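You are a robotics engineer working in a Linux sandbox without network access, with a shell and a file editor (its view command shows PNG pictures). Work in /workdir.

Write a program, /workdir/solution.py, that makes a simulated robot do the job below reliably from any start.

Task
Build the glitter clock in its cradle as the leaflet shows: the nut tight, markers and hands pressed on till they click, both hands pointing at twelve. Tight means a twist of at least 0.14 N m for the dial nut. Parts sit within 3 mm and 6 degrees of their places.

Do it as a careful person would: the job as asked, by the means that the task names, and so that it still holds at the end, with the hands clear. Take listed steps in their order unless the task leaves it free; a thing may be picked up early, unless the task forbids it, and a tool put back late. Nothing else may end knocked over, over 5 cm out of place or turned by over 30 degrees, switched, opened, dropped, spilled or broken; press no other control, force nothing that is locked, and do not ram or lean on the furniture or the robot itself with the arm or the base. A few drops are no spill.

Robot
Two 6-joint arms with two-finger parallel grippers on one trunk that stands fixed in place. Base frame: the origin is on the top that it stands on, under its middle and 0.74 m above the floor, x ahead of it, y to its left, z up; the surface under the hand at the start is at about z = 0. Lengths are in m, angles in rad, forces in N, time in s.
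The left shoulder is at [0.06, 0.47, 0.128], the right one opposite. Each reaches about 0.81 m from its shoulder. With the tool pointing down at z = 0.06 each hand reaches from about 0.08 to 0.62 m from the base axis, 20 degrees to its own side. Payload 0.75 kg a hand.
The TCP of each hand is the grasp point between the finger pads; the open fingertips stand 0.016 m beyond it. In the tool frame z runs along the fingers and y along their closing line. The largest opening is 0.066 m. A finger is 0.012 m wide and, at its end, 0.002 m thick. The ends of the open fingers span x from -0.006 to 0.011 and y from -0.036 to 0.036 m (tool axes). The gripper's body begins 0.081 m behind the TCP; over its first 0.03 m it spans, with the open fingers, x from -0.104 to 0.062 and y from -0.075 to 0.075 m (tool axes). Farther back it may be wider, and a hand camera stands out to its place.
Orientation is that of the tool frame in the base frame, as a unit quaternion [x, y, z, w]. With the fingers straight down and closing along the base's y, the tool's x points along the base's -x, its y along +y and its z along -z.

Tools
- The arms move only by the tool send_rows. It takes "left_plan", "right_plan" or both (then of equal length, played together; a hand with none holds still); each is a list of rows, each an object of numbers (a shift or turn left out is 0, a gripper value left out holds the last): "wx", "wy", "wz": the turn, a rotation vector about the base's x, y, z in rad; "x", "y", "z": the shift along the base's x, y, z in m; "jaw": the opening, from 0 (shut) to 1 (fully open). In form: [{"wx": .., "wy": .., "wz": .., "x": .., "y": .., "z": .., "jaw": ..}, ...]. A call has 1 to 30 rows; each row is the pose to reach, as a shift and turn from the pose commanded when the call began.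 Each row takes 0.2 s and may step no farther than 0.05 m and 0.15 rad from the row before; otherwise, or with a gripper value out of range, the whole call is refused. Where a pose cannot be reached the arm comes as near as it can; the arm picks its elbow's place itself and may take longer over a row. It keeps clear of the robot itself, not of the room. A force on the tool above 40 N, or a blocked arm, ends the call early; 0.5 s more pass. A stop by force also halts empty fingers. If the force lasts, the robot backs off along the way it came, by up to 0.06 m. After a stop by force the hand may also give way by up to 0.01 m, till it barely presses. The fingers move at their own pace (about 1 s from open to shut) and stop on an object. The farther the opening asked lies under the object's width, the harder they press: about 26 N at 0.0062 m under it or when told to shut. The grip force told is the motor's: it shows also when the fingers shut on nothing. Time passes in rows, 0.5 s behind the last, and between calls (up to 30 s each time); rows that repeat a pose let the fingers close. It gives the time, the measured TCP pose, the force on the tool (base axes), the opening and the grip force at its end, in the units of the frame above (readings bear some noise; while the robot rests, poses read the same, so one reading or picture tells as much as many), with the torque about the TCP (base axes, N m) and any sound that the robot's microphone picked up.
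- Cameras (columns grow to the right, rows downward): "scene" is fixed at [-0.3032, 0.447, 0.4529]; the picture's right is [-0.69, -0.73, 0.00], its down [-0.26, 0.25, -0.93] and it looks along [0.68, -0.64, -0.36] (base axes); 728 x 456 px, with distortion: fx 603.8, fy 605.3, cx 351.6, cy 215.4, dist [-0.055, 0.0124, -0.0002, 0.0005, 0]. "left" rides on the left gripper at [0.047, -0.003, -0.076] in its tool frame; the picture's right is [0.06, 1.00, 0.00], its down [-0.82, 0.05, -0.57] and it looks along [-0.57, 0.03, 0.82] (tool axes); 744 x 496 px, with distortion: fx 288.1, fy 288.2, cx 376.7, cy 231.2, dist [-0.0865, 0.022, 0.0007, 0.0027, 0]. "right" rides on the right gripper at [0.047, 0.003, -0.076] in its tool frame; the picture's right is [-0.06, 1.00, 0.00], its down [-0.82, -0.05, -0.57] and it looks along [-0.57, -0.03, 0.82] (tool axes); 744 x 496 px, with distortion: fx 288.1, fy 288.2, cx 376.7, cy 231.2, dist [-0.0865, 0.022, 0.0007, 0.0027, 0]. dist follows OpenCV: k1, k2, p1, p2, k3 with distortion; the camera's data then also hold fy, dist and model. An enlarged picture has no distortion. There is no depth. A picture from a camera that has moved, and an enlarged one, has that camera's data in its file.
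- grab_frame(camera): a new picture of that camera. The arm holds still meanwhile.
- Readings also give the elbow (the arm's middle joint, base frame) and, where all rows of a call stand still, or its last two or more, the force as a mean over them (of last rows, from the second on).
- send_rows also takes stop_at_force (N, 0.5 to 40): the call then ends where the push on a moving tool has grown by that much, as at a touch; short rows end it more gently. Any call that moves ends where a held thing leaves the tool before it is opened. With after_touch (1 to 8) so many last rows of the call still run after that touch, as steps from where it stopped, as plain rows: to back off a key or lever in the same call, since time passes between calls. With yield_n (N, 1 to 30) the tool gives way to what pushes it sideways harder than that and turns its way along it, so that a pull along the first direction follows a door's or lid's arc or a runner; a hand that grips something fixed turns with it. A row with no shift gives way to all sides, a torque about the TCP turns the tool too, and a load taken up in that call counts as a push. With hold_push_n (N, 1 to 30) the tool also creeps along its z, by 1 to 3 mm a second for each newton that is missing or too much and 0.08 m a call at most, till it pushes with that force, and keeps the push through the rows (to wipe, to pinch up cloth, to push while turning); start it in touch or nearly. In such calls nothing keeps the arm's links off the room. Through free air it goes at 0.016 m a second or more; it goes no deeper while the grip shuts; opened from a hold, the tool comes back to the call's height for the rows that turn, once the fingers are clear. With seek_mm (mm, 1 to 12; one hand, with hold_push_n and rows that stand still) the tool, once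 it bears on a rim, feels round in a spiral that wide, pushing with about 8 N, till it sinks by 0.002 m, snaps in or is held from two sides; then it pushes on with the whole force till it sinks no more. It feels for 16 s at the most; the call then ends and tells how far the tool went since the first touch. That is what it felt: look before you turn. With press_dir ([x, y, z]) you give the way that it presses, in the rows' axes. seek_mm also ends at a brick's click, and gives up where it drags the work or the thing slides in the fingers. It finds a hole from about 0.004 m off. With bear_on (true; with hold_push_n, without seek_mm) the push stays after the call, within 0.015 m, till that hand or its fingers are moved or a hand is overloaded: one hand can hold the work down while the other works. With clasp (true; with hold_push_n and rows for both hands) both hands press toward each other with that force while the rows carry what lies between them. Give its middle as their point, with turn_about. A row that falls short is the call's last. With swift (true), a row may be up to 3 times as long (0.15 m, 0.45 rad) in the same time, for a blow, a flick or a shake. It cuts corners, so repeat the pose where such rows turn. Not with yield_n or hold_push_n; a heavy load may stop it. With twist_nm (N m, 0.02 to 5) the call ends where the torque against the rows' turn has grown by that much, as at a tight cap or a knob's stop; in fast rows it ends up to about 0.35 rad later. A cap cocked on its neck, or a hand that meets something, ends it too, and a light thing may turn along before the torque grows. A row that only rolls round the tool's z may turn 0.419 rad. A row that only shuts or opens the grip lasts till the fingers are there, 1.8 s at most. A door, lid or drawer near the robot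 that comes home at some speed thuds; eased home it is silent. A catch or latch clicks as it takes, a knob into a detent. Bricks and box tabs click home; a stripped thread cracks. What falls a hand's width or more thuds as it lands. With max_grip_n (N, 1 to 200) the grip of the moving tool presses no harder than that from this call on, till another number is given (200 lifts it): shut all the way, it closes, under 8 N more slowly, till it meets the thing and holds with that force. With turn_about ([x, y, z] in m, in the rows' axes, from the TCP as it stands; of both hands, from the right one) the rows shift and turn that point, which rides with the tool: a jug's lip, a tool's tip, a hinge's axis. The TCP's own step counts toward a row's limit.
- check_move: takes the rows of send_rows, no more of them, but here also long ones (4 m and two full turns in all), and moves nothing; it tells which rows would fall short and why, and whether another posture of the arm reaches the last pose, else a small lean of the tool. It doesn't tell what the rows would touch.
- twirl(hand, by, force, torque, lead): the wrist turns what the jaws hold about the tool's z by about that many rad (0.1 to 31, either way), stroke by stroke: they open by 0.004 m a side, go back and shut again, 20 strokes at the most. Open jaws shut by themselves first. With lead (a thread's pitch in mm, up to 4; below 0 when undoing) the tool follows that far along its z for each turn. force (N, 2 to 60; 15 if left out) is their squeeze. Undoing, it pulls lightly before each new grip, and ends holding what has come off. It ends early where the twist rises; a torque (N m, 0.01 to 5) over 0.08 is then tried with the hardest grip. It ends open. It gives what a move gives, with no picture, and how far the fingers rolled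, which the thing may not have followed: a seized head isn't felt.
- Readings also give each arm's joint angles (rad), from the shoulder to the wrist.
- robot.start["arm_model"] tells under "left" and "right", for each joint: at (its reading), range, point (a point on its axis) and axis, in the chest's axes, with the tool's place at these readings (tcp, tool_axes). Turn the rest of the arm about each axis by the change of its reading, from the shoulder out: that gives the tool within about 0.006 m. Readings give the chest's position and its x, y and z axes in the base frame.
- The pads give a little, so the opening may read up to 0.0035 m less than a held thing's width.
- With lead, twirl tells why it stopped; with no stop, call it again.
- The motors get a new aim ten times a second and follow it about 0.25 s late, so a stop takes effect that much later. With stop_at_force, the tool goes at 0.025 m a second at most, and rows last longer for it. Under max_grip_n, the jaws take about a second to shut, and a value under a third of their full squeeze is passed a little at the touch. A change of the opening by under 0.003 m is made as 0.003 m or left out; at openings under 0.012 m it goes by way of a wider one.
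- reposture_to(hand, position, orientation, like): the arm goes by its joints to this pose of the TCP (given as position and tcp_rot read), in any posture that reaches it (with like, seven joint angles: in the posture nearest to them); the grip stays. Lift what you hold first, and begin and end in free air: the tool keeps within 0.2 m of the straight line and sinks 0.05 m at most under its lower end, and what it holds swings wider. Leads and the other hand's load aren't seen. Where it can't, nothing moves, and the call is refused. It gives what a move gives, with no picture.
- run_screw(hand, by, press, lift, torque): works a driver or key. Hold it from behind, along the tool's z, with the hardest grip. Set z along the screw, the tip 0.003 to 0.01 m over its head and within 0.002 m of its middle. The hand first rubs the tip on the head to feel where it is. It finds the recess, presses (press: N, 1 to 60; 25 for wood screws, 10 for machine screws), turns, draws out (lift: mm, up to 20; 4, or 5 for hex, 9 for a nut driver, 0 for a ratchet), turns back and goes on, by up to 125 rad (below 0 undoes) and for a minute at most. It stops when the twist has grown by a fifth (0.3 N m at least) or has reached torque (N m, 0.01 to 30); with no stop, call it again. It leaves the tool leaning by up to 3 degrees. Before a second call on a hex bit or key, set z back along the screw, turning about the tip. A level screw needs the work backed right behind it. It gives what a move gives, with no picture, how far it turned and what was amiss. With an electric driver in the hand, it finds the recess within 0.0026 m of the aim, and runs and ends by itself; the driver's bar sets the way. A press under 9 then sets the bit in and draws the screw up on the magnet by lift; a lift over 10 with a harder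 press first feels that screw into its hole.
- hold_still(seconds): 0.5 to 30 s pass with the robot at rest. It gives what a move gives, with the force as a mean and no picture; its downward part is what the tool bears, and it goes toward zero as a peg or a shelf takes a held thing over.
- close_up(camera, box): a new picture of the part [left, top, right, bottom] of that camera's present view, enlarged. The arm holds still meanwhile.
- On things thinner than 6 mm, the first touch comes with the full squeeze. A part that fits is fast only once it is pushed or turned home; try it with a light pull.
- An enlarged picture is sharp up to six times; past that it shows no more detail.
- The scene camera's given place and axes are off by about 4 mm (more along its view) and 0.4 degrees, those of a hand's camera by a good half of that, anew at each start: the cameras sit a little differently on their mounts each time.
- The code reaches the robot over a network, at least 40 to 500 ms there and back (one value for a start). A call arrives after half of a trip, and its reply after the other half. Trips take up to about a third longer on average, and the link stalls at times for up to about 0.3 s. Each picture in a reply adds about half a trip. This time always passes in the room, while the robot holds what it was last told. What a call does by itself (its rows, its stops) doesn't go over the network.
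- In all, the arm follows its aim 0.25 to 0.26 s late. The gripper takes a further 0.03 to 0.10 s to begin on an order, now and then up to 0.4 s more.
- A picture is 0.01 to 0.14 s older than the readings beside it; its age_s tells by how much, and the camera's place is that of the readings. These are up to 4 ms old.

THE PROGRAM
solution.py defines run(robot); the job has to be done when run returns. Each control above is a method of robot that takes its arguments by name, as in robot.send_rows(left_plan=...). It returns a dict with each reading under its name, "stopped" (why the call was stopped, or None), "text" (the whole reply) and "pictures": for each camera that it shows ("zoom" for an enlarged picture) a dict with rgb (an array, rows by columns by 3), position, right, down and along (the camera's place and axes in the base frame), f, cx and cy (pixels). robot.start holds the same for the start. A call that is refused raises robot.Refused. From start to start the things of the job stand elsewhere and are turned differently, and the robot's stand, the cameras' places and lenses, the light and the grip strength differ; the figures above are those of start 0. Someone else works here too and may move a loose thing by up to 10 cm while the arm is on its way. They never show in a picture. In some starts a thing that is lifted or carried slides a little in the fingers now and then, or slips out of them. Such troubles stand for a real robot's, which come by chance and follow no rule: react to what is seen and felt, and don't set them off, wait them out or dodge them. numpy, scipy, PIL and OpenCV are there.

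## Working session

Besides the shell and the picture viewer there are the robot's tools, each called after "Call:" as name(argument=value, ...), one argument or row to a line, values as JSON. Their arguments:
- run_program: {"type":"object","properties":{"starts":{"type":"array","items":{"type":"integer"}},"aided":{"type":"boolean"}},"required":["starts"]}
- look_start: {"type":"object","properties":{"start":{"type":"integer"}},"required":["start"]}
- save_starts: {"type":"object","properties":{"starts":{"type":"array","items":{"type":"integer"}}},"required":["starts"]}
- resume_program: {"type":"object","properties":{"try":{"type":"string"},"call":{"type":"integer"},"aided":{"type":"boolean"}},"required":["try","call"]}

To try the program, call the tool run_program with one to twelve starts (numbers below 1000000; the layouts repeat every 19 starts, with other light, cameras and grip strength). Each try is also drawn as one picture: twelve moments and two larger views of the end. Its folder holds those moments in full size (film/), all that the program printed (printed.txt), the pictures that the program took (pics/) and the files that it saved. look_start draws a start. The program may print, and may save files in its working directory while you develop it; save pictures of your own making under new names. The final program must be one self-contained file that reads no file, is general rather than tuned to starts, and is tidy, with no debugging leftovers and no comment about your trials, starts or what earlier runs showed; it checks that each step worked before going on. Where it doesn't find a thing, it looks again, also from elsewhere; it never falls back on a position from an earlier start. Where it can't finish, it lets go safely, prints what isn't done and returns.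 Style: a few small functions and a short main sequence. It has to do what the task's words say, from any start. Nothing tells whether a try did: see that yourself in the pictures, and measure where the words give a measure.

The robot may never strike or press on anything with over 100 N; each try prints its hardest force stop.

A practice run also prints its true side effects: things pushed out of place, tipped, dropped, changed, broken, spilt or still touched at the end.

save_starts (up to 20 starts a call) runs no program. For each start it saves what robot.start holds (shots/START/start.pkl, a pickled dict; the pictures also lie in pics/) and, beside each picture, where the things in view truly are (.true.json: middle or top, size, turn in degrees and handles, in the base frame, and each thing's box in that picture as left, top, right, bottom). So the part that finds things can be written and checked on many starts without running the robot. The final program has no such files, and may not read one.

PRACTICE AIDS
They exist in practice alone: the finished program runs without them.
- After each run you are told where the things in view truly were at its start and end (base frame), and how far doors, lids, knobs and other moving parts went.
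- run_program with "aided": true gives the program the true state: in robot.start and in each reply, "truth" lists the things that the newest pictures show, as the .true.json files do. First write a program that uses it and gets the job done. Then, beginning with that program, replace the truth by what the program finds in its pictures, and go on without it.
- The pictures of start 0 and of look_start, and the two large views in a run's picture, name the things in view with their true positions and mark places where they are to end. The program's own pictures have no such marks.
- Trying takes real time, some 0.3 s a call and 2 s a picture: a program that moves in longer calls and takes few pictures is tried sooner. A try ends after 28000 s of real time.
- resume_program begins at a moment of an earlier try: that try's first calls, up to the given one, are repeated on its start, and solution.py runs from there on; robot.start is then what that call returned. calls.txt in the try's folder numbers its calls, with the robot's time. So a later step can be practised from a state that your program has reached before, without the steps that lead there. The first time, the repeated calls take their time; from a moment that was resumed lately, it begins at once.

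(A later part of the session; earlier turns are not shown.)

```bash
cd /workdir/dev/src; cat e_survey.py; cat f_parts.py
```

```text
from d_scene import *  # DEV


# ---------------------------------------------------------------- looking round and calibrating

# Where the hands look round from: bearing (degrees) and distance from the shoulder, height, pitch (degrees).
LOOKOUTS = {"right": [(-10, 0.3, 0.26, 0), (-10, 0.24, 0.2, -15), (40, 0.24, 0.2, -15), (70, 0.24, 0.2, -15),
                      (50, 0.3, 0.26, 0), (50, 0.5, 0.26, 15), (60, 0.45, 0.26, 0), (70, 0.5, 0.26, 15)],
            "left": [(-75, 0.3, 0.25, -10), (-65, 0.36, 0.25, -10), (-45, 0.4, 0.25, 0)]}
PARKING = {"right": (25, 0.27, 0.26, 0), "left": (-5, 0.26, 0.24, 0)}
# Distance, and in degrees the line of sight's yaw, its slant and how far below the picture's middle it lies.
CALIBRATION_VIEWS = [(0.26, 0, 10, 10), (0.36, 0, 30, 0), (0.25, 0, 50, 15), (0.3, -70, 20, 15), (0.2, -140, 30, 5),
                     (0.2, -40, 45, 10), (0.18, 0, 5, 15), (0.2, 40, 45, 10), (0.22, 70, 25, 10), (0.2, 140, 30, 5)]
LOOSELY, ON_TABLE = (15, 15, 10, 4, 4, 10), (10, 10, 0.3, 0.1, 0.1, 10)


def station(arm, bearing, distance, height, pitch):
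    place = arm.shoulder * (1, 1, 0) + (distance * np.cos(bearing * DEG), distance * np.sin(bearing * DEG), height)
    return pose(place) @ downward(bearing * DEG, pitch * DEG)


def look_round(arm):
    pictures = []
    for lookout in LOOKOUTS[arm.side]:
        arm.travel(station(arm, *lookout))
        pictures.append(arm.picture())
    arm.tint = table_tint([picture.data for picture in pictures])
    return [arm.develop(picture.data) for picture in pictures]


def adjust(arm, landmark, fits, freedom):
    """Find the arm's errors, and the landmark's place, that explain these fits; tells how far off each stays."""
    joints = np.array([fit.pictures[0].joints for fit in fits])
    seen = np.array([inv(fit.pictures[0].camera) @ fit.pose for fit in fits])
    noise = inv([fit.information + np.eye(6) for fit in fits]) + np.diag(np.repeat([0.2 * MM, 0.0007], 3) ** 2)
    weights, start = inv(np.linalg.cholesky(noise)), landmark.pose
    spread = np.r_[ERROR_SPREAD, freedom, freedom, 10 * freedom]

    def placed(values):
        return start @ pose((*values[21:23], 0)) @ spin(2, values[23])

    def misfit(values):
        gaps = to_vector(inv(arm.true_camera(joints, values[:21]) @ seen) @ placed(values))
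        return np.r_[(weights @ gaps[..., None]).ravel(), values / spread]

    result = least_squares(misfit, np.r_[arm.errors, 0, 0, 0], x_scale=spread, loss="soft_l1", f_scale=3, ftol=1e-4)
    arm.errors, landmark.pose = result.x[:21], placed(result.x)
    return np.sqrt(np.mean(result.fun[:-24].reshape(-1, 6) ** 2, 1))


def calibrate(arm, landmark, freedom):
    """Learn what the arm's readings miss by looking at one thing from many sides."""
    shape, fits = landmark.shape, []
    turns, shares = np.meshgrid(np.arange(-45, 46, 15), (1, 0.75, 0.5))
    for distance, yaw, slant, drop in CALIBRATION_VIEWS:
        top = landmark.place + (0, 0, shape.height)
        tool = arm.view(top, distance, (yaw + turns) * DEG, slant * shares * DEG, drop * DEG,
                        (turns / 30) ** 2 + 3 * (1 - shares), least=0.03)
        if tool is None:
            continue
        arm.travel(tool, margin=0.03)
        picture = arm.picture(top, shape.radius + 0.025)
        guesses = [fit.pose for fit in spot(picture, shape, landmark.place[2])
                   if abs(heading(inv(landmark.pose) @ fit.pose)) < 0.25]
        fit = best_fit([picture], shape, [landmark.pose] + guesses, LOOSELY, (12, 6, 3, 1.5, 1), 320)
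        log("  view", np.round(to_vector(inv(landmark.pose) @ fit.pose) * 1e3, 1), round(fit.match, 2))  # DEV
        if fit.match > 0.3:
            fits.append(fit)
            misfits = adjust(arm, landmark, fits, freedom)
            log("   adjust", np.round(misfits, 1))  # DEV
            if misfits.max() > 2.5:
                del fits[misfits.argmax()]
                adjust(arm, landmark, fits, freedom)
    if len(fits) < 6:
        raise Trouble(f"the {arm.side} arm's views of the {shape.name} do not agree")
    arm.calibrated = True
    return [fit.pictures[0] for fit in fits]


def learn_dial(arm, dial, pictures):
    """Learn the dial's glitter pattern, and with it refine the arm's errors."""
    for count in (1, len(pictures)):
        pictures, DIAL.pattern = [arm.develop(picture.data) for picture in pictures], None
        dial.pose = Fit(pictures, DIAL, dial.pose, (2, 2, 0.01, 0.01, 0.01, 2), (2, 1, 0.7), 320).pose
        DIAL.pattern = learn_pattern(pictures[:count], dial.pose)
        adjust(arm, dial, [Fit([picture], DIAL, dial.pose, LOOSELY, (3, 1)) for picture in pictures], 0.01)
from e_survey import *  # DEV


# ---------------------------------------------------------------- finding the parts

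def look_at(arm, target, distance, yaw, slant):
    """Bring the hand's camera as near to this view of the target as the arm allows."""
    turns, slants, distances = np.arange(-90, 91, 15)[:, None, None], np.array([0, -12, 12, 24])[:, None], (1, 1.3, 1.8)
    for factor in distances:
        tool = arm.view(target, distance * factor, yaw + turns * DEG, (slant + slants) * DEG,
                        np.array([8, 20]) * DEG, (turns / 30) ** 2 + (slants / 12) ** 2 + np.array([0, 0.7]), 0.025)
        if tool is not None:
            return arm.travel(tool, FULL_OPENING)
    raise Trouble(f"the {arm.side} hand cannot get a view")


def in_plain_view(picture, thing):
    sight = thing.middle - picture.camera[:3, 3]
    pixels = picture.project(np.vstack(thing.solids(4 * MM)))
    return norm(sight[:2]) < -1.15 * sight[2] and norm(sight) < 0.5 and picture.shows(pixels).all()


def still_there(picture, thing):
    points = moved(thing.pose, thing.shape.solids[0] * 0.6 + thing.shape.solids[0].mean(0) * 0.4)
    return picture.likeness(thing.shape.material, picture.sample(picture.project(points)[None])).mean() > 0.15


def sightings(scene, picture):
    """A box round each gold or black patch that is of the size of a small part."""
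    for material, level in itertools.product((gold, black), (0, scene.the(DIAL).place[2] + FACE)):
        for blob in blobs(picture, material, level + 8 * MM, 7 * MM):
            place = np.array([*blob.middle, level])
            if (blob.whole and 9 * MM < blob.width < 0.032 and blob.length < 0.075 and place[0] > -0.03
                    and min(look_up(scene.room, place), look_up(scene.cloth, place)) > 0.004
                    and (level > 0) == scene.on_dial(picture, place + (0, 0, 8 * MM))):
                box = slab(blob.length / MM, blob.width / MM, 0.45 * blob.width / MM, (0, 16))
                yield Thing(Shape("unknown", material, [box]), pose(place) @ spin(2, blob.direction))


def spot_best(scene, pictures, shape, level):
    fits = [fit for picture in pictures for fit in spot(picture, shape, level)
            if fit.match > 0.45 and look_up(scene.room, fit.pose[:3, 3]) > 0.02]
    return max(fits, key=lambda fit: fit.support * fit.match, default=None)


def notice(scene, picture):
    """Bring the scene up to date with a wide picture."""
    for thing in [scene.the(shape) for shape in BIG]:
        fit = spot_best(scene, [picture], thing.shape, thing.place[2])
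        if fit and norm(fit.pose[:2, 3] - thing.place[:2]) > 0.015:
            log("  MOVED", thing.shape.name, thing.place, fit.pose[:3, 3], fit.match)  # DEV
            scene.move(thing, levelled(fit.pose, thing.place[2]))
            thing.sure = False
    picture.hide([moved(scene.the(DIAL).pose, NUMERAL)])
    for thing in scene.fixed + scene.things:
        if thing.shape not in (TRAY, DIAL, STAND) and thing not in scene.loose() and not scene.covered(thing):
            picture.hide(thing.solids(3 * MM))
    for thing in scene.loose():
        if in_plain_view(picture, thing) and not (thing.sure and still_there(picture, thing)):
            scene.things.remove(thing)
    for new in sightings(scene, picture):
        if all(old.shape.distance(moved(inv(old.pose), new.place[None]))[0] > 5 * MM for old in scene.loose()
               if old.shape.material is new.shape.material):
            scene.things.append(new)


def likelihood(pictures, shape, frame):
    """How well each picture on its own shows this shape at about this pose, roughly and in detail."""
    rough = [Fit([picture], shape, frame, (1.5, 1.5, 1.5, 3, 3, 3), (2.5, 1.5, 1.5), 80) for picture in pictures]
    fine = [Fit(fit.pictures, shape, fit.pose, (1, 1, 1, 3, 3, 3), (1, 0.5, 0.4)) for fit in rough]
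    return np.mean([fit.match for fit in rough + fine])


def recognise(pictures, thing, level):
    """The part and pose that explain best what these close pictures show of a thing, and how well."""
    slack, found = (5, 5, 1.5, 10 if level else 1, 1, 25), []
    for shape in ROUND + HANDS + LYING + [POCKETED] * (level > 0):
        if shape.material is thing.shape.material:
            count = 8 if shape in LYING else 4 if shape in HANDS else 1
            guesses = [pose((*thing.middle[:2], level)) @ spin(2, heading(thing.pose) + 2 * np.pi * turn / count)
                       @ pose(-shape.middle * (1, 1, 0)) for turn in range(count)]
            best = best_fit(pictures, shape, guesses, slack, (6, 4, 2.5, 1.5, 1), 80).pose
            found += [(likelihood(pictures, shape, frame), shape, frame)
                      for frame in [best] + [best @ spin(2, np.pi)] * (shape in LYING)]
    log("   recognise", [(entry[1].name, float(round(entry[0], 2))) for entry in found])  # DEV
    return max(found, key=lambda entry: entry[0])


def examine(arm, thing):
    """Look at a small thing from close by and from several sides, to settle what it is and how it lies."""
    scene, pictures, target, material = arm.scene, [], thing.middle, thing.shape.material
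    for yaw in (-55 * DEG, 55 * DEG):
        look_at(arm, target, 0.2, yaw, 30)
        notice(scene, arm.picture())
        near = [other for other in scene.loose() if other.shape.material is material and norm(other.middle - target) < 0.03]
        if not near:
            return None
        thing = min(near, key=lambda other: norm(other.middle - target))
        pictures.append(arm.picture(thing.middle, thing.shape.size.max() / 2 + 0.012))
    match, shape, frame = recognise(pictures, thing, scene.level(thing.middle))
    if shape in LYING:
        across = wrapped(2 * (heading(frame) - arm.bearing(target))) / 2
        look_at(arm, frame[:3, 3], 0.18, across, 30)
        pictures.append(arm.picture(thing.middle, 0.02))
        match, shape, frame = recognise(pictures, thing, scene.level(thing.middle))
    if match > 0.35:
        thing.shape, thing.pose = shape, frame
    thing.sure = True
    log("  examined", thing.shape.name, np.round(thing.middle * 1e3, 1), round(heading(thing.pose) / DEG), round(match, 2))  # DEV
    return thing


def measure(arm, thing):
    """Look at the cradle, the movement or the dial from two sides, and settle its pose; tells if it is there."""
    shape, pictures = thing.shape, []
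    for yaw in (-55 * DEG, 55 * DEG):
        look_at(arm, thing.middle, shape.radius + 0.14, yaw, 15)
        wide = arm.picture()
        fit = spot_best(arm.scene, [wide], shape, thing.place[2])
        if fit is None:
            return False
        if norm(fit.pose[:2, 3] - thing.place[:2]) > 0.006:
            pictures = []
        thing.pose = levelled(fit.pose, thing.place[2])
        notice(arm.scene, wide)
        pictures.append(arm.picture(thing.middle, shape.radius + 0.02))
    guesses = [thing.pose @ spin(2, turn * np.pi / 2) for turn in range(1 if shape is DIAL else 4)]
    fit = best_fit(pictures, shape, guesses, (10, 10, 1, 0.5, 0.5, 10), (8, 4, 2, 1), 300)
    thing.pose, thing.sure = fit.pose, fit.match > 0.4
    if shape is CRADLE:
        thing.pose = max((fit.pose @ spin(2, turn * np.pi / 2) for turn in range(4)),
                         key=lambda frame: sum(wall_contrast(picture, frame) for picture in pictures))
    log("  measured", shape.name, np.round(thing.place * 1e3, 1), round(heading(thing.pose) / DEG, 1), round(fit.match, 2))  # DEV
    return thing.sure
```

```bash
cd /workdir/dev/src; cat g_skills.py; cat ../h.py; cat ../x1.py; cat ../o.py; cat /workdir/solution.py
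```

```text
from f_parts import *  # DEV


# ---------------------------------------------------------------- taking and putting down

# How each part is held, in mm: where the fingertips go, its width there, and the opening to come with.
GRIPS = {MOVEMENT: ((0, 0, 10), 56, 66), DIAL: ((76.15, 0, 5), 8.5, 17.5), NUT: ((0, 2.8, 2), 21.8, 33),
         LARGE: ((0, 0, 7.5), 15.8, 27), SMALL: ((0, 0, 7.5), 12.6, 24),
         HOUR_HAND: ((0, 0, 2), 15.8, 27), MINUTE_HAND: ((0, 0, 2), 15.8, 27)}


def turns(count):
    return spin(2, np.arange(count) * 2 * np.pi / count)


def hover(shape):
    """How far over its grip the fingers are well clear of a part."""
    return max(np.vstack(shape.bulk)[:, 2].max() - GRIPS[shape.kind][0][2] * MM, 0.008) + 0.02


def grasps(shape, pitches):
    """Tool poses for gripping a part, in the frame of its kind, and what each one costs."""
    point, pitches = np.array(GRIPS[shape.kind][0]) * MM, np.array(pitches) * DEG
    if shape in LYING:
        leans = np.array([0, 10, 20, 27, 34, 40, 46]) * DEG
        tools = pose((0, 0, shape.radius)) @ spin(0, -leans)[:, None] @ turns(2) @ pose((0, 0, -2 * MM)) @ downward(np.pi / 2)
        return (inv(shape.laying) @ tools).reshape(-1, 4, 4), np.repeat(((leans - 35 * DEG) / (20 * DEG)) ** 2, 2)
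    flips = turns(2 if shape is DIAL else 1)
    tools = (turns(4 if shape is DIAL else 24 if shape.kind in ROUND else 2)[:, None, None] @ pose(point)
             @ flips[:, None] @ downward(-np.pi / 2, pitches))
    return tools.reshape(-1, 4, 4), np.resize((pitches / (15 * DEG)) ** 2, tools.size // 16)


def plan(arm, thing, goals, goal_costs=0.0, pitches=(0,), ignore=()):
    """The best grasp of a thing together with the best of its goal poses for that grasp, or None."""
    def awkwardness(tools):
        opening = GRIPS[thing.shape.kind][2] * MM
        return sum(arm.awkwardness(raised(tools, height), opening, (thing, *ignore)) for height in (0, hover(thing.shape)))

    tools, costs = grasps(thing.shape, pitches)
    costs, best = costs + awkwardness(thing.pose @ thing.shape.laying @ tools), (np.inf, None)
    for index in costs.argsort()[:14]:
        if costs[index] < best[0]:
            totals = costs[index] + goal_costs + awkwardness(goals @ tools[index])
            if totals.min() < best[0]:
                best = totals.min(), (tools[index], goals[totals.argmin()])
    log("  plan", thing.shape.name, arm.side, np.round(best[0], 1))  # DEV
    return best[1]


def check_hold(arm, picture):
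    """Measure in a picture how the load sits in the fingers."""
    shape, tool = arm.load, arm.true_tool(picture.joints)
    if arm.width < GRIPS[shape][1] * MM / 2:
        arm.load = None
        raise Trouble(f"the {shape.name} has slipped out of the fingers")
    slack = (3, 1, 3, 6, 6, 6) if shape is DIAL else (2, 0.4, 1.2, 1.5, 4, 3)
    fit = Fit([picture], shape, tool @ arm.hold, slack, (4, 2.5, 1.5, 1, 0.7), pivot=inv(arm.hold))
    log("   hold", np.round(to_vector(inv(tool) @ fit.pose @ inv(arm.hold)) * 1e3, 1), round(fit.match, 2), arm.width)  # DEV
    arm.hold = inv(tool) @ fit.pose


def look_at_load(arm):
    picture = arm.picture((arm.tool @ arm.hold @ pose(arm.load.middle))[:3, 3], arm.load.size.max() / 2 + 0.008)
    check_hold(arm, picture)


def take(arm, thing, grasp):
    """Go over a thing, look once more where it is, grip it and lift it."""
    shape, (_, width, opening) = thing.shape, GRIPS[thing.shape.kind]
    grasp = shape.laying @ grasp
    arm.travel(raised(thing.pose @ grasp, hover(shape)), opening * MM)
    picture = arm.picture(thing.middle, shape.size.max() / 2 + 0.012)
    fit = Fit([picture], shape, thing.pose, (3, 3, 0.7, 1, 1, 5), (4, 2.5, 1.5, 1))
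    log("   hover", np.round(difference(fit.pose, thing.pose) * 1e3, 1), round(fit.match, 2))  # DEV
    thing.sure = False
    if fit.match < 0.35:
        raise Trouble(f"the {shape.name} is no longer where it was")
    thing.pose = fit.pose
    tool = thing.pose @ grasp
    arm.glide(raised(tool, 0.013))
    arm.settle(raised(tool, 0.013), MM)
    arm.glide(tool, step=0.005)
    arm.settle(tool, MM, 2)
    arm.grip(0)
    log("   gripped", arm.width, np.round(difference(arm.tool, tool) * 1e3, 1))  # DEV
    if abs(arm.width / MM - width + 1) > 3:
        arm.grip(opening * MM)
        arm.glide(raised(tool, hover(shape)))
        raise Trouble(f"the fingers did not get hold of the {shape.name}")
    arm.load, arm.hold = shape.kind, inv(arm.tool) @ thing.pose @ shape.laying
    arm.hold[1, 3] += (inv(grasp)[1, 3] - (inv(arm.tool) @ thing.pose)[1, 3])
    arm.scene.things.remove(thing)
    arm.glide(raised(arm.tool, 0.03), step=0.006)
    look_at_load(arm)


def let_go(arm):
    """Open the fingers and lift them clear; the load becomes a thing of the scene again."""
    thing, arm.load = Thing(arm.load, arm.tool @ arm.hold), None
    arm.scene.things.append(thing)
    arm.grip(GRIPS[thing.shape][2] * MM)
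    arm.glide(raised(arm.tool, hover(thing.shape)), step=0.006)
    return thing


def carry(arm, goal, height):
    arm.travel(raised(goal, height) @ inv(arm.hold), step=0.025)


def sight(arm, base, point, radius):
    """Settle from one picture, past the load, just where a part of the clock is."""
    picture = arm.picture(point, radius)
    picture.hide(Thing(arm.load, arm.tool @ arm.hold).solids(MM) if arm.load else [])
    fit = Fit([picture], base.shape, base.pose, (4, 4, 1, 0.3, 0.3, 3), (6, 2.5, 1), 300)
    log("   sight", np.round(difference(fit.pose, base.pose) * 1e3, 1), round(fit.match, 2), round(fit.support))  # DEV
    if fit.match < 0.25:
        base.sure = False
        raise Trouble(f"the {base.shape.name} is no longer where it was")
    arm.scene.move(base, fit.pose)


def aim(arm, base, seat, heights):
    """Hold the load right over its seat on the base, by looking at both from ever lower heights."""
    for height in heights:
        arm.settle(raised(base.pose @ seat, height) @ inv(arm.hold), MM, 3)
        look_at_load(arm)
        sight(arm, base, (base.pose @ seat)[:3, 3], 0.1 if base.shape is CRADLE else 0.05)


def lower(arm, goal, radius=0.0):
    """Lower the load into its seat; with a radius it first circles on the rim that it hangs on."""
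    tool = goal @ inv(arm.hold)
    height = (arm.tool - tool)[2, 3] - 2 * MM
    circle = [(radius * np.cos(turn), radius * np.sin(turn), height) for turn in np.arange(0, 7.1, 0.5) if radius]
    arm.feel(pose(circle + [(0, 0, z) for z in np.linspace(height, -MM, int(abs(height) / (3 * MM)) + 2)]) @ tool)
    log("   lower", radius, np.round(difference(arm.tool, tool) * 1e3, 1), arm.force)  # DEV
    return (arm.tool - tool)[2, 3]


def tip_in(arm, goal):
    """Put the movement into its pocket corner first, and slide it against the walls there as it comes level."""
    aside, heights, tilts = np.array([(2, 14, 5), (2, 11, 5), (2, 8.5, 5), (2, 6.2, 5), (2, 6.2, 5), (0, 6.2, 5), (-1.5, 6.2, 5),
                                      (-1.5, 5, 4), (-1.7, 3.5, 2.7), (-2, 2, 1.3), (-2, 0.5, 0), (-2, -1, 0)]).T
    tools = goal @ from_vector(np.c_[aside * MM, aside * MM, heights * MM, tilts * DEG, -tilts * DEG, 0 * tilts]) @ inv(arm.hold)
    arm.settle(tools[0])
    arm.feel(tools[1:])
    log("   tipped", np.round(difference(arm.tool @ arm.hold, goal) * 1e3, 1), arm.force)  # DEV


def twist(arm):
    """The torque with which the wrist turns clockwise, from its reading and from how far it trails its aim."""
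    return (arm.reply[arm.side + "_torque"][2] + 11.5 * (arm.aimed - arm.joints)[5] - 0.02) / 2


def tighten(arm, dial):
    """Run the nut down its thread in long strokes of the wrist, and finish with short ones till the fingers slip."""
    opening, turned, snug, peaks = GRIPS[NUT][2] * MM, 0, False, []
    tools = turns(72) @ pose((0, TIP[0], FACE + 6 * MM)) @ downward(-np.pi / 2)
    angles = arm.joints_for(dial.pose @ tools)[:, 5]
    free = np.isfinite(arm.awkwardness(dial.pose @ tools, opening, [dial], least=0.01)) & (abs(angles) < 2.3)
    spans = [np.min(angles[~free & (angles > angle)], initial=2.3) - angle - 0.1 for angle in angles] * free
    tool, span = tools[spans.argmax()], spans.max()
    arm.anchor()
    arm.travel(raised(dial.pose @ tool, 0.03), opening)
    while turned < 25 * np.pi and len(peaks) < 4:
        sight(arm, dial, dial.middle, 0.05)
        arm.settle(raised(dial.pose @ tool, -min(turned / 12, 2.5) * MM), 0.6 * MM if snug else MM)
        start, peak = arm.joints[5], 0
        arm.grip(0)
        if abs(arm.width / MM - GRIPS[NUT][1] + 1) > 2.5:
            arm.grip(opening)
            raise Trouble("the nut is not on its thread")
        if snug:
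            for _ in range(7):
                arm.roll(0.15, 0.1)
                peak = max(peak, twist(arm))
                log("    twist", round(twist(arm), 2), arm.width)  # DEV
                if peak > 0.27 or peak > 0.17 and twist(arm) < peak - 0.06:
                    break
            snug = peak > 0.14
            peaks += [peak] * int(snug)
        else:
            snug = arm.roll(span, twist_nm=0.12)
        turned += arm.joints[5] - start
        log("   stroke", round(turned, 1), round(peak, 2), np.round((inv(dial.pose) @ arm.tool @ pose(-TIP * (1, 0, 0)))[:3, 3] * 1e3, 1))  # DEV
        arm.grip(opening)
        if snug and not peak:
            arm.anchor()
        arm.roll(start - arm.joints[5])
        if sum(peak > 0.22 for peak in peaks) >= 2:
            break
    arm.glide(raised(arm.tool, 0.03))
    if max(peaks, default=0) < 0.19:
        raise Trouble("the nut does not get tight")
"""dev harness: logging, call counting, checkpoints"""
import sys,builtins,pickle,copyreg,glob,os,time
sys.path.insert(0,'/workdir/dev/src')
import numpy as np
np.set_printoptions(precision=4,suppress=True,linewidth=170)
_f=[None]
def log(*a):
    if _f[0] is None: _f[0]=open('log.txt','a')
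    print(*a,file=_f[0],flush=True)
builtins.log=log
import b_vision
def _shape(name):
    for m in list(sys.modules.values()):
        if getattr(m,'__file__',None) and '/dev/src/' in m.__file__:
            for v in list(vars(m).values())+b_vision.LYING:
                if isinstance(v,b_vision.Shape) and v.name==name: return v
    raise KeyError(name)
def _new(d):
    s=b_vision.Shape.__new__(b_vision.Shape); s.__dict__.update(d); s.kind=s; return s
copyreg.pickle(b_vision.Shape,lambda s:(_new,({k:v for k,v in vars(s).items() if k!='kind'},)) if s.name=='unknown' else (_shape,(s.name,)))
def _robot(): return CUR[0]
CUR=[None]
class Counted:
    def __init__(s,r): s.r=r; s.start=r.start; s.Refused=r.Refused; s.n=0; s.t=r.start['t']; s.truth={}; s.last=r.start; CUR[0]=s
    def __reduce__(s): return (_robot,())
    def __getattr__(s,name):
        def f(**k):
            out=getattr(s.r,name)(**k); s.n+=1
            if out.get('truth'): s.truth=out['truth']
            if 't' in out and 'right_position' in out: s.t=out['t']; s.last=out
            if out.get('stopped') or 'sound' in out.get('text','') or 'hear' in out.get('text',''): log(f'  [{s.n} {name}]',out.get('stopped'),[l for l in out['text'].split('\n') if 'sound' in l or 'hear' in l])
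            return out
        return f
def checkpoint(robot,name,state):
    r=robot.hold_still(seconds=0.5); key=np.r_[r['t']/100,r['right_position'],r['left_position']]
    fn=f"/workdir/dev/cp/{os.path.basename(os.getcwd())}_{name}"
    np.save(fn+'.npy',key); pickle.dump((name,robot.n,robot.start,b_vision.DIAL.pattern,state),open(fn+'.pkl','wb'))
    log('CHECKPOINT',name,'call',robot.n,'t',r['t'])
def restore(robot):
    r=robot.start; key=np.r_[r['t']/100,r['right_position'],r['left_position']]
    fn=min(glob.glob('/workdir/dev/cp/*.npy'),key=lambda f:np.abs(np.load(f)-key).sum()); 
    name,robot.n,robot.start,b_vision.DIAL.pattern,state=pickle.load(open(fn[:-4]+'.pkl','rb'))
    log('RESTORED',fn,np.abs(np.load(fn)-key).sum()); return name,state,r
_k=[0]
def log_picture(arm,data):
    _k[0]+=1; log(f'  pic {_k[0]} call {arm.robot.n} t {arm.robot.t}')
    with open('meta.pkl','ab') as f: pickle.dump(dict(k=_k[0],side=arm.side,opening=arm.width,errors=arm.errors,tint=arm.tint,mount=arm.mount,data={k:v for k,v in data.items() if k!='rgb'},truth=arm.robot.truth,things=[(t.shape.name,t.pose) for t in arm.scene.things],pattern=b_vision.DIAL.pattern if _k[0]%50==1 else None),f)
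builtins.log_picture=log_picture

def log_move(arm,start,postures,lead):
    with open('moves.pkl','ab') as f: pickle.dump(dict(side=arm.side,start=start,postures=postures,lead=lead,end=arm.joints,load=arm.load and arm.load.name,n=arm.robot.n),f)
builtins.log_move=log_move
import sys; sys.path.insert(0,'/workdir/dev')
from h import *
from g_skills import *
del log
def begin(robot):
    robot=Counted(robot)
    if robot.start['t']>1:
        name,st,r=restore(robot); st['L'].note(r); st['R'].note(r); [a.__dict__.setdefault('aimed',a.joints) for a in(st['L'],st['R'])]; return robot,name,st
    scene=Scene(); L,R=Arm(robot,'left',scene),Arm(robot,'right',scene); t0=time.process_time()
    L.travel(station(L,*PARKING['left']))
    S=look_round(R)
    def find(shape,level):
        f=spot_best(scene,S,shape,level); log(shape.name,to_vector(f.pose),f.match)
        t=Thing(shape,levelled(f.pose,level)); scene.things.append(t); return t
    dial=find(DIAL,.045); scene.chart(S,dial)
    P=calibrate(R,dial,.02); learn_dial(R,dial,P); log(R.errors*1e3,to_vector(dial.pose))
    S=[R.develop(p.data) for p in S]; scene.chart(S,dial)
    cradle,movement,tray=find(CRADLE,0),find(MOVEMENT,0),find(TRAY,0)
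    scene.fixed.append(Thing(STAND,levelled(dial.pose,0)))
    for p in S: notice(scene,p)
    for t in scene.loose(): log(t.shape.material.__name__,t.place*1e3,t.shape.size*1e3)
    st=dict(scene=scene,L=L,R=R,dial=dial,cradle=cradle,movement=movement,tray=tray)
    checkpoint(robot,'cal',st); return robot,'cal',st

def tr(robot,*names,cam='right'):
    robot.grab_frame(camera=cam)
    for x in robot.truth:
        if any(n in x.get('name','') for n in names): log('   TRUTH',x['name'],x['centre'],x['yaw'],x['tilt'],x['foot_top_z'])
def st_(arm,goal,tag=''):
    log('  ',tag,'off',np.round(difference(arm.tool@arm.hold,goal)*1e3,1),'F',arm.reply.get(arm.side+'_mean force',arm.force),'T',arm.reply[arm.side+'_torque'],'w',arm.width,'t',arm.robot.t)
def txt(arm): log('    |',' | '.join(l for l in arm.reply['text'].split('\n') if not l.startswith(('left','right ','right_','elbow','chest','t:','position','tcp','ft_','torque','width','grip','joint','mean'))))

import builtins; _l=builtins.log
def quiet(*tags): builtins.log=lambda *a: None if str(a[0]).strip().startswith(tags) else _l(*a)
def T(robot,names=('adle',' nut','dial','ment')):
    robot.grab_frame(camera='right'); log('      ',[(x['name'][-6:],x['centre'],x['yaw'],x['tilt']) for x in robot.truth if x['name'][-4:] in names])
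np.set_printoptions(linewidth=200,formatter={'float':lambda v:f'{v:5.1f}'})
"""offline: pictures of a run"""
import sys; sys.path.insert(0,'/workdir/dev')
from h import *
import json,importlib,cv2
builtins.log=print
_top=sorted(f for f in os.listdir('/workdir/dev/src') if f.endswith('.py'))[-1][:-3]
globals().update({k:v for k,v in vars(importlib.import_module(_top)).items() if not k.startswith('__')})
class Run:
    def __init__(s,name):
        s.dir=sorted(glob.glob(f'/workdir/runs/{name}*'))[0]; s.meta={}; f=open(s.dir+'/meta.pkl','rb')
        while True:
            try: m=pickle.load(f); s.meta[m['k']]=m
            except EOFError: break
        s.files=[(p[:-5]+'.png',json.load(open(p))) for p in sorted(glob.glob(s.dir+'/pics/*.json')) if '.true' not in p]
        for m in s.meta.values():
            if m['pattern'] is not None: DIAL.pattern=m['pattern']
    def file(s,k):
        m=s.meta[k]; c=[f for f,j in s.files if abs(j['f']-m['data']['f'])<.06 and np.abs(np.subtract(j['position'],m['data']['position'])).max()<1e-4 and abs(j['cx']-m['data']['cx'])<.06]
        n=sum(1 for i in s.meta if i<k and s.meta[i]['data']['f']==m['data']['f'] and s.meta[i]['data']['cx']==m['data']['cx'] and np.abs(np.subtract(s.meta[i]['data']['position'],m['data']['position'])).max()<1e-4)
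        return c[min(n,len(c)-1)]
    def arm(s,k):
        m=s.meta[k]; a=Arm.__new__(Arm); a.side=m['side']; a.shoulder=np.array([.06,.47 if a.side=='left' else -.47,.128]); a.errors,a.tint,a.mount,a.width=m['errors'],m['tint'],m['mount'],m['opening']; a.scene=Scene(); a.load=a.hold=None
        a.joints=solve_joints(camera_pose(m['data'])@inv(a.mount),a.shoulder); return a
    def pic(s,k,cal=None):
        m=s.meta[k]; a=s.arm(cal or k); p=a.develop({**m['data'],'rgb':cv2.imread(s.file(k))[:,:,::-1],'opening':m['opening']}); p.tool=a.true_tool(p.joints); p.truth=m['truth']; p.things=m['things']; return p
def show(p,size=None,gain=170):
    im=np.clip(p.data['rgb']*(gain/p.white[1]),0,255).astype(np.uint8)[:,:,::-1].copy()
    return im if size is None else cv2.resize(im,size,interpolation=cv2.INTER_AREA)
def dots(im,p,pts,col=(0,255,0),r=20):
    for a in p.project(np.reshape(pts,(-1,3))): cv2.circle(im,tuple(int(v) for v in np.clip(a,-1e4,1e4)*16),r,col,-1,cv2.LINE_AA,4)
    return im
def draw(p,shape,T,reach=1,count=120,size=None,im=None):
    im=show(p) if im is None else im
    pts,n,mk=contour(p,shape,T,count); uv=p.project(moved(T,pts)); sh,cl,shown=find_edges(p,shape.material,uv,n,mk,reach*MM*p.pixels_per_metre(T[:3,3]))
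    for a,b,c,d in zip(uv,n,sh,cl):
        cv2.circle(im,tuple(int(v) for v in a*16),24,(0,255,0) if d>.3 else (0,0,255),-1,cv2.LINE_AA,4)
        if d>.3: cv2.line(im,tuple(int(v) for v in a*16),tuple(int(v) for v in (a+b*c)*16),(255,255,0),1,cv2.LINE_AA,4)
    return im if size is None else cv2.resize(im,size,interpolation=cv2.INTER_AREA)
def mont(ims,cols,size=None,name='/tmp/m1.png'):
    if size: ims=[cv2.resize(i,size,interpolation=cv2.INTER_AREA) for i in ims]
    ims=list(ims)+[ims[0]*0]*(-len(ims)%cols); cv2.imwrite(name,np.vstack([np.hstack(ims[i:i+cols]) for i in range(0,len(ims),cols)]))
if __name__=='__main__':
    r=Run(sys.argv[1]); cols=int(sys.argv[2]); w=int(sys.argv[3]); ims=[]
    for k in map(int,sys.argv[4:]):
        im=show(r.pic(k)); sc=min(w/im.shape[1],w*.75/im.shape[0]); im=cv2.resize(im,None,fx=sc,fy=sc,interpolation=cv2.INTER_AREA); c=np.zeros((int(w*.75)+1,w+1,3),np.uint8); c[:im.shape[0],:im.shape[1]]=im; cv2.putText(c,str(k),(4,18),0,.6,(0,0,255),2); ims.append(c)
    mont(ims,cols)
def load(name):
    n,c,start,DIAL.pattern,st=pickle.load(open(f'/workdir/dev/cp/{name}.pkl','rb')); return st
import sys; sys.path.insert(0,'/workdir/dev')
from x1 import *
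quiet('settle','pic')
def run(robot):
    robot,name,st=begin(robot); globals().update(st); mv=movement
    for t in(cradle,mv,dial): t.fitted=True
    R.glide(raised(R.tool,.03)); tighten(R,dial); T(robot)
    nut=Thing(NUT,raised(dial.pose,FACE),True); nut.fitted=True; scene.things.append(nut)
    checkpoint(robot,'tight',st)
    for P,hour in(((.322,-.14),0),):
        m=examine(R,min(scene.loose(),key=lambda t:norm(t.place[:2]-P)))
        seat=pose((*socket_place(hour)*MM,FACE)); g,goal=plan(R,m,dial.pose@seat@turns(24),ignore=(dial,)); seat=inv(dial.pose)@goal
        take(R,m,g); carry(R,goal,.025); aim(R,dial,seat,(.02,.006)); goal=dial.pose@seat; log(to_vector(R.hold)*1e3)
        R.settle(raised(goal,.002)@inv(R.hold),.45*MM,8); st_(R,goal,'rim')
        lower(R,raised(goal,-.004)); st_(R,goal,'low'); T(robot,('rker','dial'))
        for F in(6,12,18,24):
            R.push(F,.001); st_(R,goal,F); log(R.reply['text'].split('chest axes')[1][60:]); look_at_load(R); robot.grab_frame(camera='right'); log([(x['name'],x['centre'],x['tilt']) for x in robot.truth if x['centre'][2]>.03])
        m=let_go(R); m.fitted=True; R.picture(m.middle,.03)
```

View /tmp/m1.png

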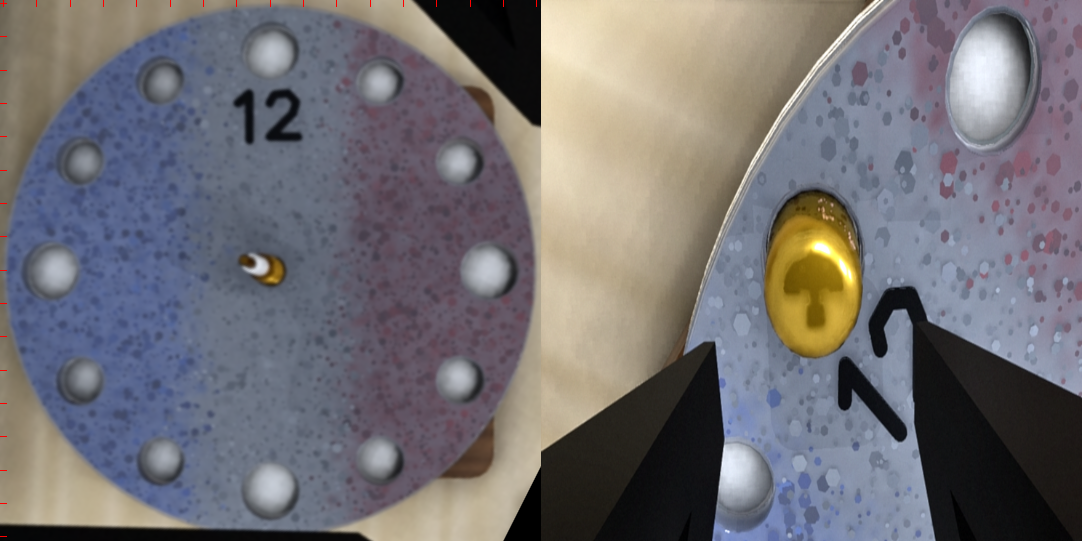

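```bash
cd /workdir/dev; head -c 9000 sum.txt; ls; ls cp; ls ../runs | tail -5
```

```text
== start 0 [0.2903, 0.0053, 0.2178] [0.2664, -0.2331, 0.3359] [0.0001, -0.0, 0.1279]
   clock cradle [0.404, -0.241, 0.021] [0.14, 0.14, 0.042] yaw -178.0 tilt 0 [0.0, 0.042] 
   clock movement [0.113, -0.256, 0.024] [0.056, 0.066, 0.048] yaw -76.0 tilt 0 [0.0, 0.049] 
   dial nut [0.437, -0.04, 0.005] [0.022, 0.022, 0.009] yaw -122.0 tilt 0 [0.0, 0.009] 
   glitter clock dial [0.408, -0.453, 0.05] [0.16, 0.16, 0.01] yaw -84.0 tilt 0 [0.045, 0.055] 
   large hour marker [0.113, -0.051, 0.008] [0.016, 0.016, 0.016] yaw 40.0 tilt 0 [0.0, 0.016] 
   large hour marker [0.308, -0.056, 0.012] [0.016, 0.016, 0.016] yaw -90.0 tilt 0 [0.004, 0.02] 
   large hour marker [0.308, 0.079, 0.012] [0.016, 0.016, 0.016] yaw -90.0 tilt 0 [0.004, 0.02] 
   large hour marker [0.317, -0.142, 0.008] [0.016, 0.016, 0.016] yaw 90.0 tilt 0 [0.0, 0.016] 
   small hour marker [0.192, 0.111, 0.007] [0.013, 0.013, 0.016] yaw 105.0 tilt 90 [0.0, 0.013] 
   small hour marker [0.236, -0.134, 0.007] [0.013, 0.013, 0.016] yaw 20.0 tilt 90 [0.0, 0.013] 
   small hour marker [0.263, -0.011, 0.012] [0.013, 0.013, 0.016] yaw -90.0 tilt 0 [0.004, 0.02] 
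   small hour marker [0.278, -0.198, 0.007] [0.013, 0.013, 0.016] yaw -131.0 tilt 90 [0.0, 0.013] 
   small hour marker [0.308, -0.011, 0.012] [0.013, 0.013, 0.016] yaw -90.0 tilt 0 [0.004, 0.02] 
   small hour marker [0.308, 0.034, 0.012] [0.013, 0.013, 0.016] yaw -90.0 tilt 0 [0.004, 0.02] 
   small hour marker [0.353, 0.034, 0.012] [0.013, 0.013, 0.016] yaw -90.0 tilt 0 [0.004, 0.02] 
   small hour marker [0.482, 0.025, 0.007] [0.013, 0.013, 0.016] yaw -17.0 tilt 90 [0.0, 0.013] 
== start 1 [0.3507, 0.0516, 0.2181] [0.3126, -0.2784, 0.3003] [0.0, 0.0001, 0.1279]
   clock cradle [0.411, -0.211, 0.021] [0.14, 0.14, 0.042] yaw -12.0 tilt 0 [0.0, 0.042] 
   clock movement [0.146, -0.276, 0.024] [0.056, 0.066, 0.048] yaw 57.0 tilt 0 [0.0, 0.049] 
   dial nut [0.481, -0.083, 0.005] [0.022, 0.022, 0.009] yaw 160.0 tilt 0 [0.0, 0.009] 
   glitter clock dial [0.349, -0.424, 0.05] [0.16, 0.16, 0.01] yaw -95.0 tilt 0 [0.045, 0.055] 
   large hour marker [0.263, 0.034, 0.012] [0.016, 0.016, 0.016] yaw -90.0 tilt 0 [0.004, 0.02] 
   large hour marker [0.273, -0.123, 0.008] [0.016, 0.016, 0.016] yaw -121.0 tilt 0 [0.0, 0.016] 
   large hour marker [0.308, 0.079, 0.012] [0.016, 0.016, 0.016] yaw -90.0 tilt 0 [0.004, 0.02] 
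   large hour marker [0.353, -0.011, 0.012] [0.016, 0.016, 0.016] yaw -90.0 tilt 0 [0.004, 0.02] 
   small hour marker [0.124, -0.111, 0.007] [0.013, 0.013, 0.016] yaw 24.0 tilt 90 [0.0, 0.013] 
   small hour marker [0.172, 0.055, 0.007] [0.013, 0.013, 0.016] yaw -145.0 tilt 90 [0.0, 0.013] 
   small hour marker [0.237, -0.162, 0.007] [0.013, 0.013, 0.016] yaw -11.0 tilt 90 [0.0, 0.013] 
   small hour marker [0.299, -0.043, 0.013] [0.013, 0.013, 0.016] yaw 29.0 tilt 90 [0.004, 0.022] 
   small hour marker [0.308, 0.034, 0.012] [0.013, 0.013, 0.016] yaw -90.0 tilt 0 [0.004, 0.02] 
   small hour marker [0.353, 0.034, 0.012] [0.013, 0.013, 0.016] yaw -90.0 tilt 0 [0.004, 0.02] 
   small hour marker [0.4, 0.065, 0.007] [0.013, 0.013, 0.016] yaw 91.0 tilt 90 [0.0, 0.013] 
   small hour marker [0.406, -0.09, 0.007] [0.013, 0.013, 0.016] yaw 102.0 tilt 90 [0.0, 0.013] 
== start 2 [0.2894, 0.0183, 0.218] [0.2861, -0.3425, 0.2691] [-0.0002, -0.0, 0.1281]
   clock cradle [0.303, -0.224, 0.021] [0.14, 0.14, 0.042] yaw 167.0 tilt 0 [0.0, 0.042] 
   clock movement [0.104, -0.326, 0.024] [0.056, 0.066, 0.048] yaw 115.0 tilt 0 [0.0, 0.049] 
   dial nut [0.39, -0.088, 0.005] [0.022, 0.022, 0.009] yaw -15.0 tilt 0 [0.0, 0.009] 
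   glitter clock dial [0.257, -0.463, 0.05] [0.16, 0.16, 0.01] yaw -79.0 tilt 0 [0.045, 0.055] 
   large hour marker [0.213, -0.016, 0.012] [0.016, 0.016, 0.016] yaw -90.0 tilt 0 [0.004, 0.02] 
   large hour marker [0.258, -0.106, 0.012] [0.016, 0.016, 0.016] yaw -90.0 tilt 0 [0.004, 0.02] 
   large hour marker [0.258, 0.029, 0.012] [0.016, 0.016, 0.016] yaw -90.0 tilt 0 [0.004, 0.02] 
   large hour marker [0.384, -0.049, 0.008] [0.016, 0.016, 0.016] yaw 153.0 tilt 0 [0.0, 0.016] 
   small hour marker [0.061, -0.077, 0.007] [0.013, 0.013, 0.016] yaw -115.0 tilt 90 [0.0, 0.013] 
   small hour marker [0.117, -0.125, 0.007] [0.013, 0.013, 0.016] yaw -106.0 tilt 90 [0.0, 0.013] 
   small hour marker [0.138, -0.215, 0.007] [0.013, 0.013, 0.016] yaw 48.0 tilt 90 [0.0, 0.013] 
   small hour marker [0.258, -0.061, 0.012] [0.013, 0.013, 0.016] yaw -90.0 tilt 0 [0.004, 0.02] 
   small hour marker [0.258, -0.016, 0.012] [0.013, 0.013, 0.016] yaw -90.0 tilt 0 [0.004, 0.02] 
   small hour marker [0.303, -0.106, 0.012] [0.013, 0.013, 0.016] yaw -90.0 tilt 0 [0.004, 0.02] 
   small hour marker [0.303, -0.016, 0.012] [0.013, 0.013, 0.016] yaw -90.0 tilt 0 [0.004, 0.02] 
   small hour marker [0.345, 0.011, 0.007] [0.013, 0.013, 0.016] yaw -67.0 tilt 90 [0.0, 0.013] 
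== start 3 [0.3505, 0.0518, 0.2175] [0.3271, -0.2604, 0.2722] [-0.0002, 0.0, 0.128]
   clock cradle [0.318, -0.244, 0.021] [0.14, 0.14, 0.042] yaw -90.0 tilt 0 [0.0, 0.042] 
   clock movement [0.063, -0.315, 0.024] [0.056, 0.066, 0.048] yaw -67.0 tilt 0 [0.0, 0.049] 
   dial nut [0.447, -0.2, 0.005] [0.022, 0.022, 0.009] yaw -179.0 tilt 0 [0.0, 0.009] 
   glitter clock dial [0.263, -0.446, 0.05] [0.16, 0.16, 0.01] yaw -98.0 tilt 0 [0.045, 0.055] 
   large hour marker [0.168, -0.192, 0.008] [0.016, 0.016, 0.016] yaw 9.0 tilt 0 [0.0, 0.016] 
   large hour marker [0.212, -0.009, 0.012] [0.016, 0.016, 0.016] yaw -91.0 tilt 0 [0.004, 0.02] 
   large hour marker [0.258, 0.035, 0.012] [0.016, 0.016, 0.016] yaw -91.0 tilt 0 [0.004, 0.02] 
   large hour marker [0.302, -0.055, 0.012] [0.016, 0.016, 0.016] yaw -91.0 tilt 0 [0.004, 0.02] 
   small hour marker [0.153, -0.231, 0.007] [0.013, 0.013, 0.016] yaw 65.0 tilt 90 [0.0, 0.013] 
   small hour marker [0.181, 0.022, 0.007] [0.013, 0.013, 0.016] yaw 83.0 tilt 90 [-0.002, 0.015] 
   small hour marker [0.212, -0.054, 0.012] [0.013, 0.013, 0.016] yaw -91.0 tilt 0 [0.004, 0.02] 
   small hour marker [0.257, -0.055, 0.012] [0.013, 0.013, 0.016] yaw -91.0 tilt 0 [0.004, 0.02] 
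   small hour marker [0.257, -0.01, 0.012] [0.013, 0.013, 0.016] yaw -91.0 tilt 0 [0.004, 0.02] 
   small hour marker [0.303, 0.035, 0.012] [0.013, 0.013, 0.016] yaw -91.0 tilt 0 [0.004, 0.02] 
   small hour marker [0.341, -0.019, 0.007] [0.013, 0.013, 0.016] yaw 115.0 tilt 90 [-0.002, 0.015] 
   small hour marker [0.343, -0.148, 0.007] [0.013, 0.013, 0.016] yaw -113.0 tilt 90 [0.0, 0.013] 
== start 4 [0.2896, 0.0172, 0.2178] [0.2925, -0.1999, 0.3046] [0.0001, -0.0001, 0.1278]
   clock cradle [0.379, -0.234, 0.021] [0.14, 0.14, 0.042] yaw -104.0 tilt 0 [0.0, 0.042] 
   clock movement [0.198, -0.255, 0.024] [0.056, 0.066, 0.048] yaw -63.0 tilt 0 [0.0, 0.049] 
   dial nut [0.456, -0.083, 0.005] [0.022, 0.022, 0.009] yaw -92.0 tilt 0 [0.0, 0.009] 
   glitter clock dial [0.42, -0.422, 0.05] [0.16, 0.16, 0.01] yaw -85.0 tilt 0 [0.045, 0.055] 
   large hour marker [0.12, -0.035, 0.008] [0.016, 0.016, 0.016] yaw -131.0 tilt 0 [0.0, 0.016] 
   large hour marker [0.308, -0.056, 0.012] [0.016, 0.016, 0.016] yaw -90.0 tilt 0 [0.004, 0.02] 
   large hour marker [0.308, 0.079, 0.012] [0.016, 0.016, 0.016] yaw -90.0 tilt 0 [0.004, 0.02] 
   large hour marker [0.416, -0.109, 0.008] [0.016, 0.016, 0.016] yaw -4.0 tilt 0 [0.0, 0.016] 
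   small hour marker [0.088, 0.029, 0.007] [0.013, 0.013, 0.016] yaw 68.0 tilt 90 [0.0, 0.013] 
   small hour marker [0.164, -0.171, 0.007] [0.013, 0.013, 0.016] yaw -105.0 tilt 90 [0.0, 0.013] 
   small hour marker [0.263, -0.011, 0.012] [0.013, 0.013, 0.016] yaw -90.0 tilt 0 [0.004, 0.02] 
   small hour marker [0.308, -0.011, 0.012] [0.013, 0.013, 0.016] yaw -90.0 tilt 0 [0.004, 0.02] 
   small hour marker [0.308, 0.034, 0.012] [0.013, 0.013, 0.016] yaw -90.0 tilt 0 [0.004, 0.02] 
   small hour marker [0.353, 0.079, 0.012] [0.013, 0.013, 0.016] yaw -90.0 tilt 0 [0.004, 0.02] 
   small hour marker [0.38, -0.122, 0.007] [0.013, 0.013, 0.016] yaw -173.0 tilt 90 [0.0, 0.013] 
   small hour marker [0.476, -0.042, 0.007] [0.013, 0.013, 0.016] yaw -105.0 tilt 90 [0.0, 0.013] 
== start 5 [0.3486, 0.0634, 0.2178] [0.3436, -0.2389, 0.2419] [0.0002, -0.0001, 0.1278]
   clock cradle [0.368, -0.194, 0.021] [0.14, 0.14, 0.042] yaw -90.0 tilt 0 [0.0, 0.042] 
   clock movement [0.225, -0.426, 0.024] [0.056, 0.066, 0.048] yaw -25.0 tilt 0 [0.0, 0.049] 
   dial nut [0.497, -0.039, 0.005] [0.022, 0.022, 0.009] yaw -17.0 tilt 0 [0.0, 0.009] 
   glitter clock dial [0.4, -0.463, 0.05] [0.16, 0.16, 0.01] yaw -69.0 tilt 0 [0.045, 0.055] 
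   large hour marker [0.258, 0.037, 0.012] [0.016, 0.016, 0.016] yaw -88.0 tilt 0 [0.004, 0.02] 
   large hour marker [0.301, 0.084, 0.012] [0.016, 0.016, 0.016] yaw -88.0 tilt 0 [0.004, 0.02] 
   large hour marker [0.306, -0.051, 0.012] [0.016, 0.016, 0.016] yaw -88.0 tilt 0 [0.004, 0.02] 
   large hour marker [0.457, -0.081, 0.008] [0.016, 0.016, 0.016] yaw -56.0 tilt 0 [0.0, 0.016] 
   small hour marker [0.252, -0.105, 0.00__pycache__
ba_dial.py
cp
d1.py
dl.py
fd.py
h.py
mont.py
mv.py
o.py
reg.py
src
sum.txt
t1.py
t10.py
t11.py
t12.py
t2.py
t20.py
t21.py
t22.py
t23.py
t24.py
t25.py
t3.py
t30.py
t31.py
t4.py
t5.py
t6.py
t7.py
t8.py
t9.py
tpl.npy
vw.py
x1.py
013_start0_cal.npy
013_start0_cal.pkl
013_start3_cal.npy
013_start3_cal.pkl
014_start0_pinched.npy
014_start0_pinched.pkl
017_start0_cal.npy
017_start0_cal.pkl
017_start0_movement.npy
017_start0_movement.pkl
017_start0_overpocket.npy
017_start0_overpocket.pkl
019_start0_cal.npy
019_start0_cal.pkl
019_start15_cal.npy
019_start15_cal.pkl
019_start1_cal.npy
019_start1_cal.pkl
019_start1_inv.npy
019_start1_inv.pkl
020_start0_cal.npy
020_start0_cal.pkl
020_start0_measured.npy
020_start0_measured.pkl
021_start0_over.npy
021_start0_over.pkl
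027_start0_dialover.npy
027_start0_dialover.pkl
027_start0_seated.npy
027_start0_seated.pkl
028_start0_seated.npy
028_start0_seated.pkl
029_start0_seated.npy
029_start0_seated.pkl
030_start0_dial.npy
030_start0_dial.pkl
030_start0_dialover.npy
030_start0_dialover.pkl
031_start0_nuton.npy
031_start0_nuton.pkl
031_start0_nutover.npy
031_start0_nutover.pkl
032_start0_nutgrip.npy
032_start0_nutgrip.pkl
032_start0_snug.npy
032_start0_snug.pkl
034_start0_nearly.npy
034_start0_nearly.pkl
036_start0_tight.npy
036_start0_tight.pkl
032_start0
033_start0
034_start0
035_start0
036_start0
```

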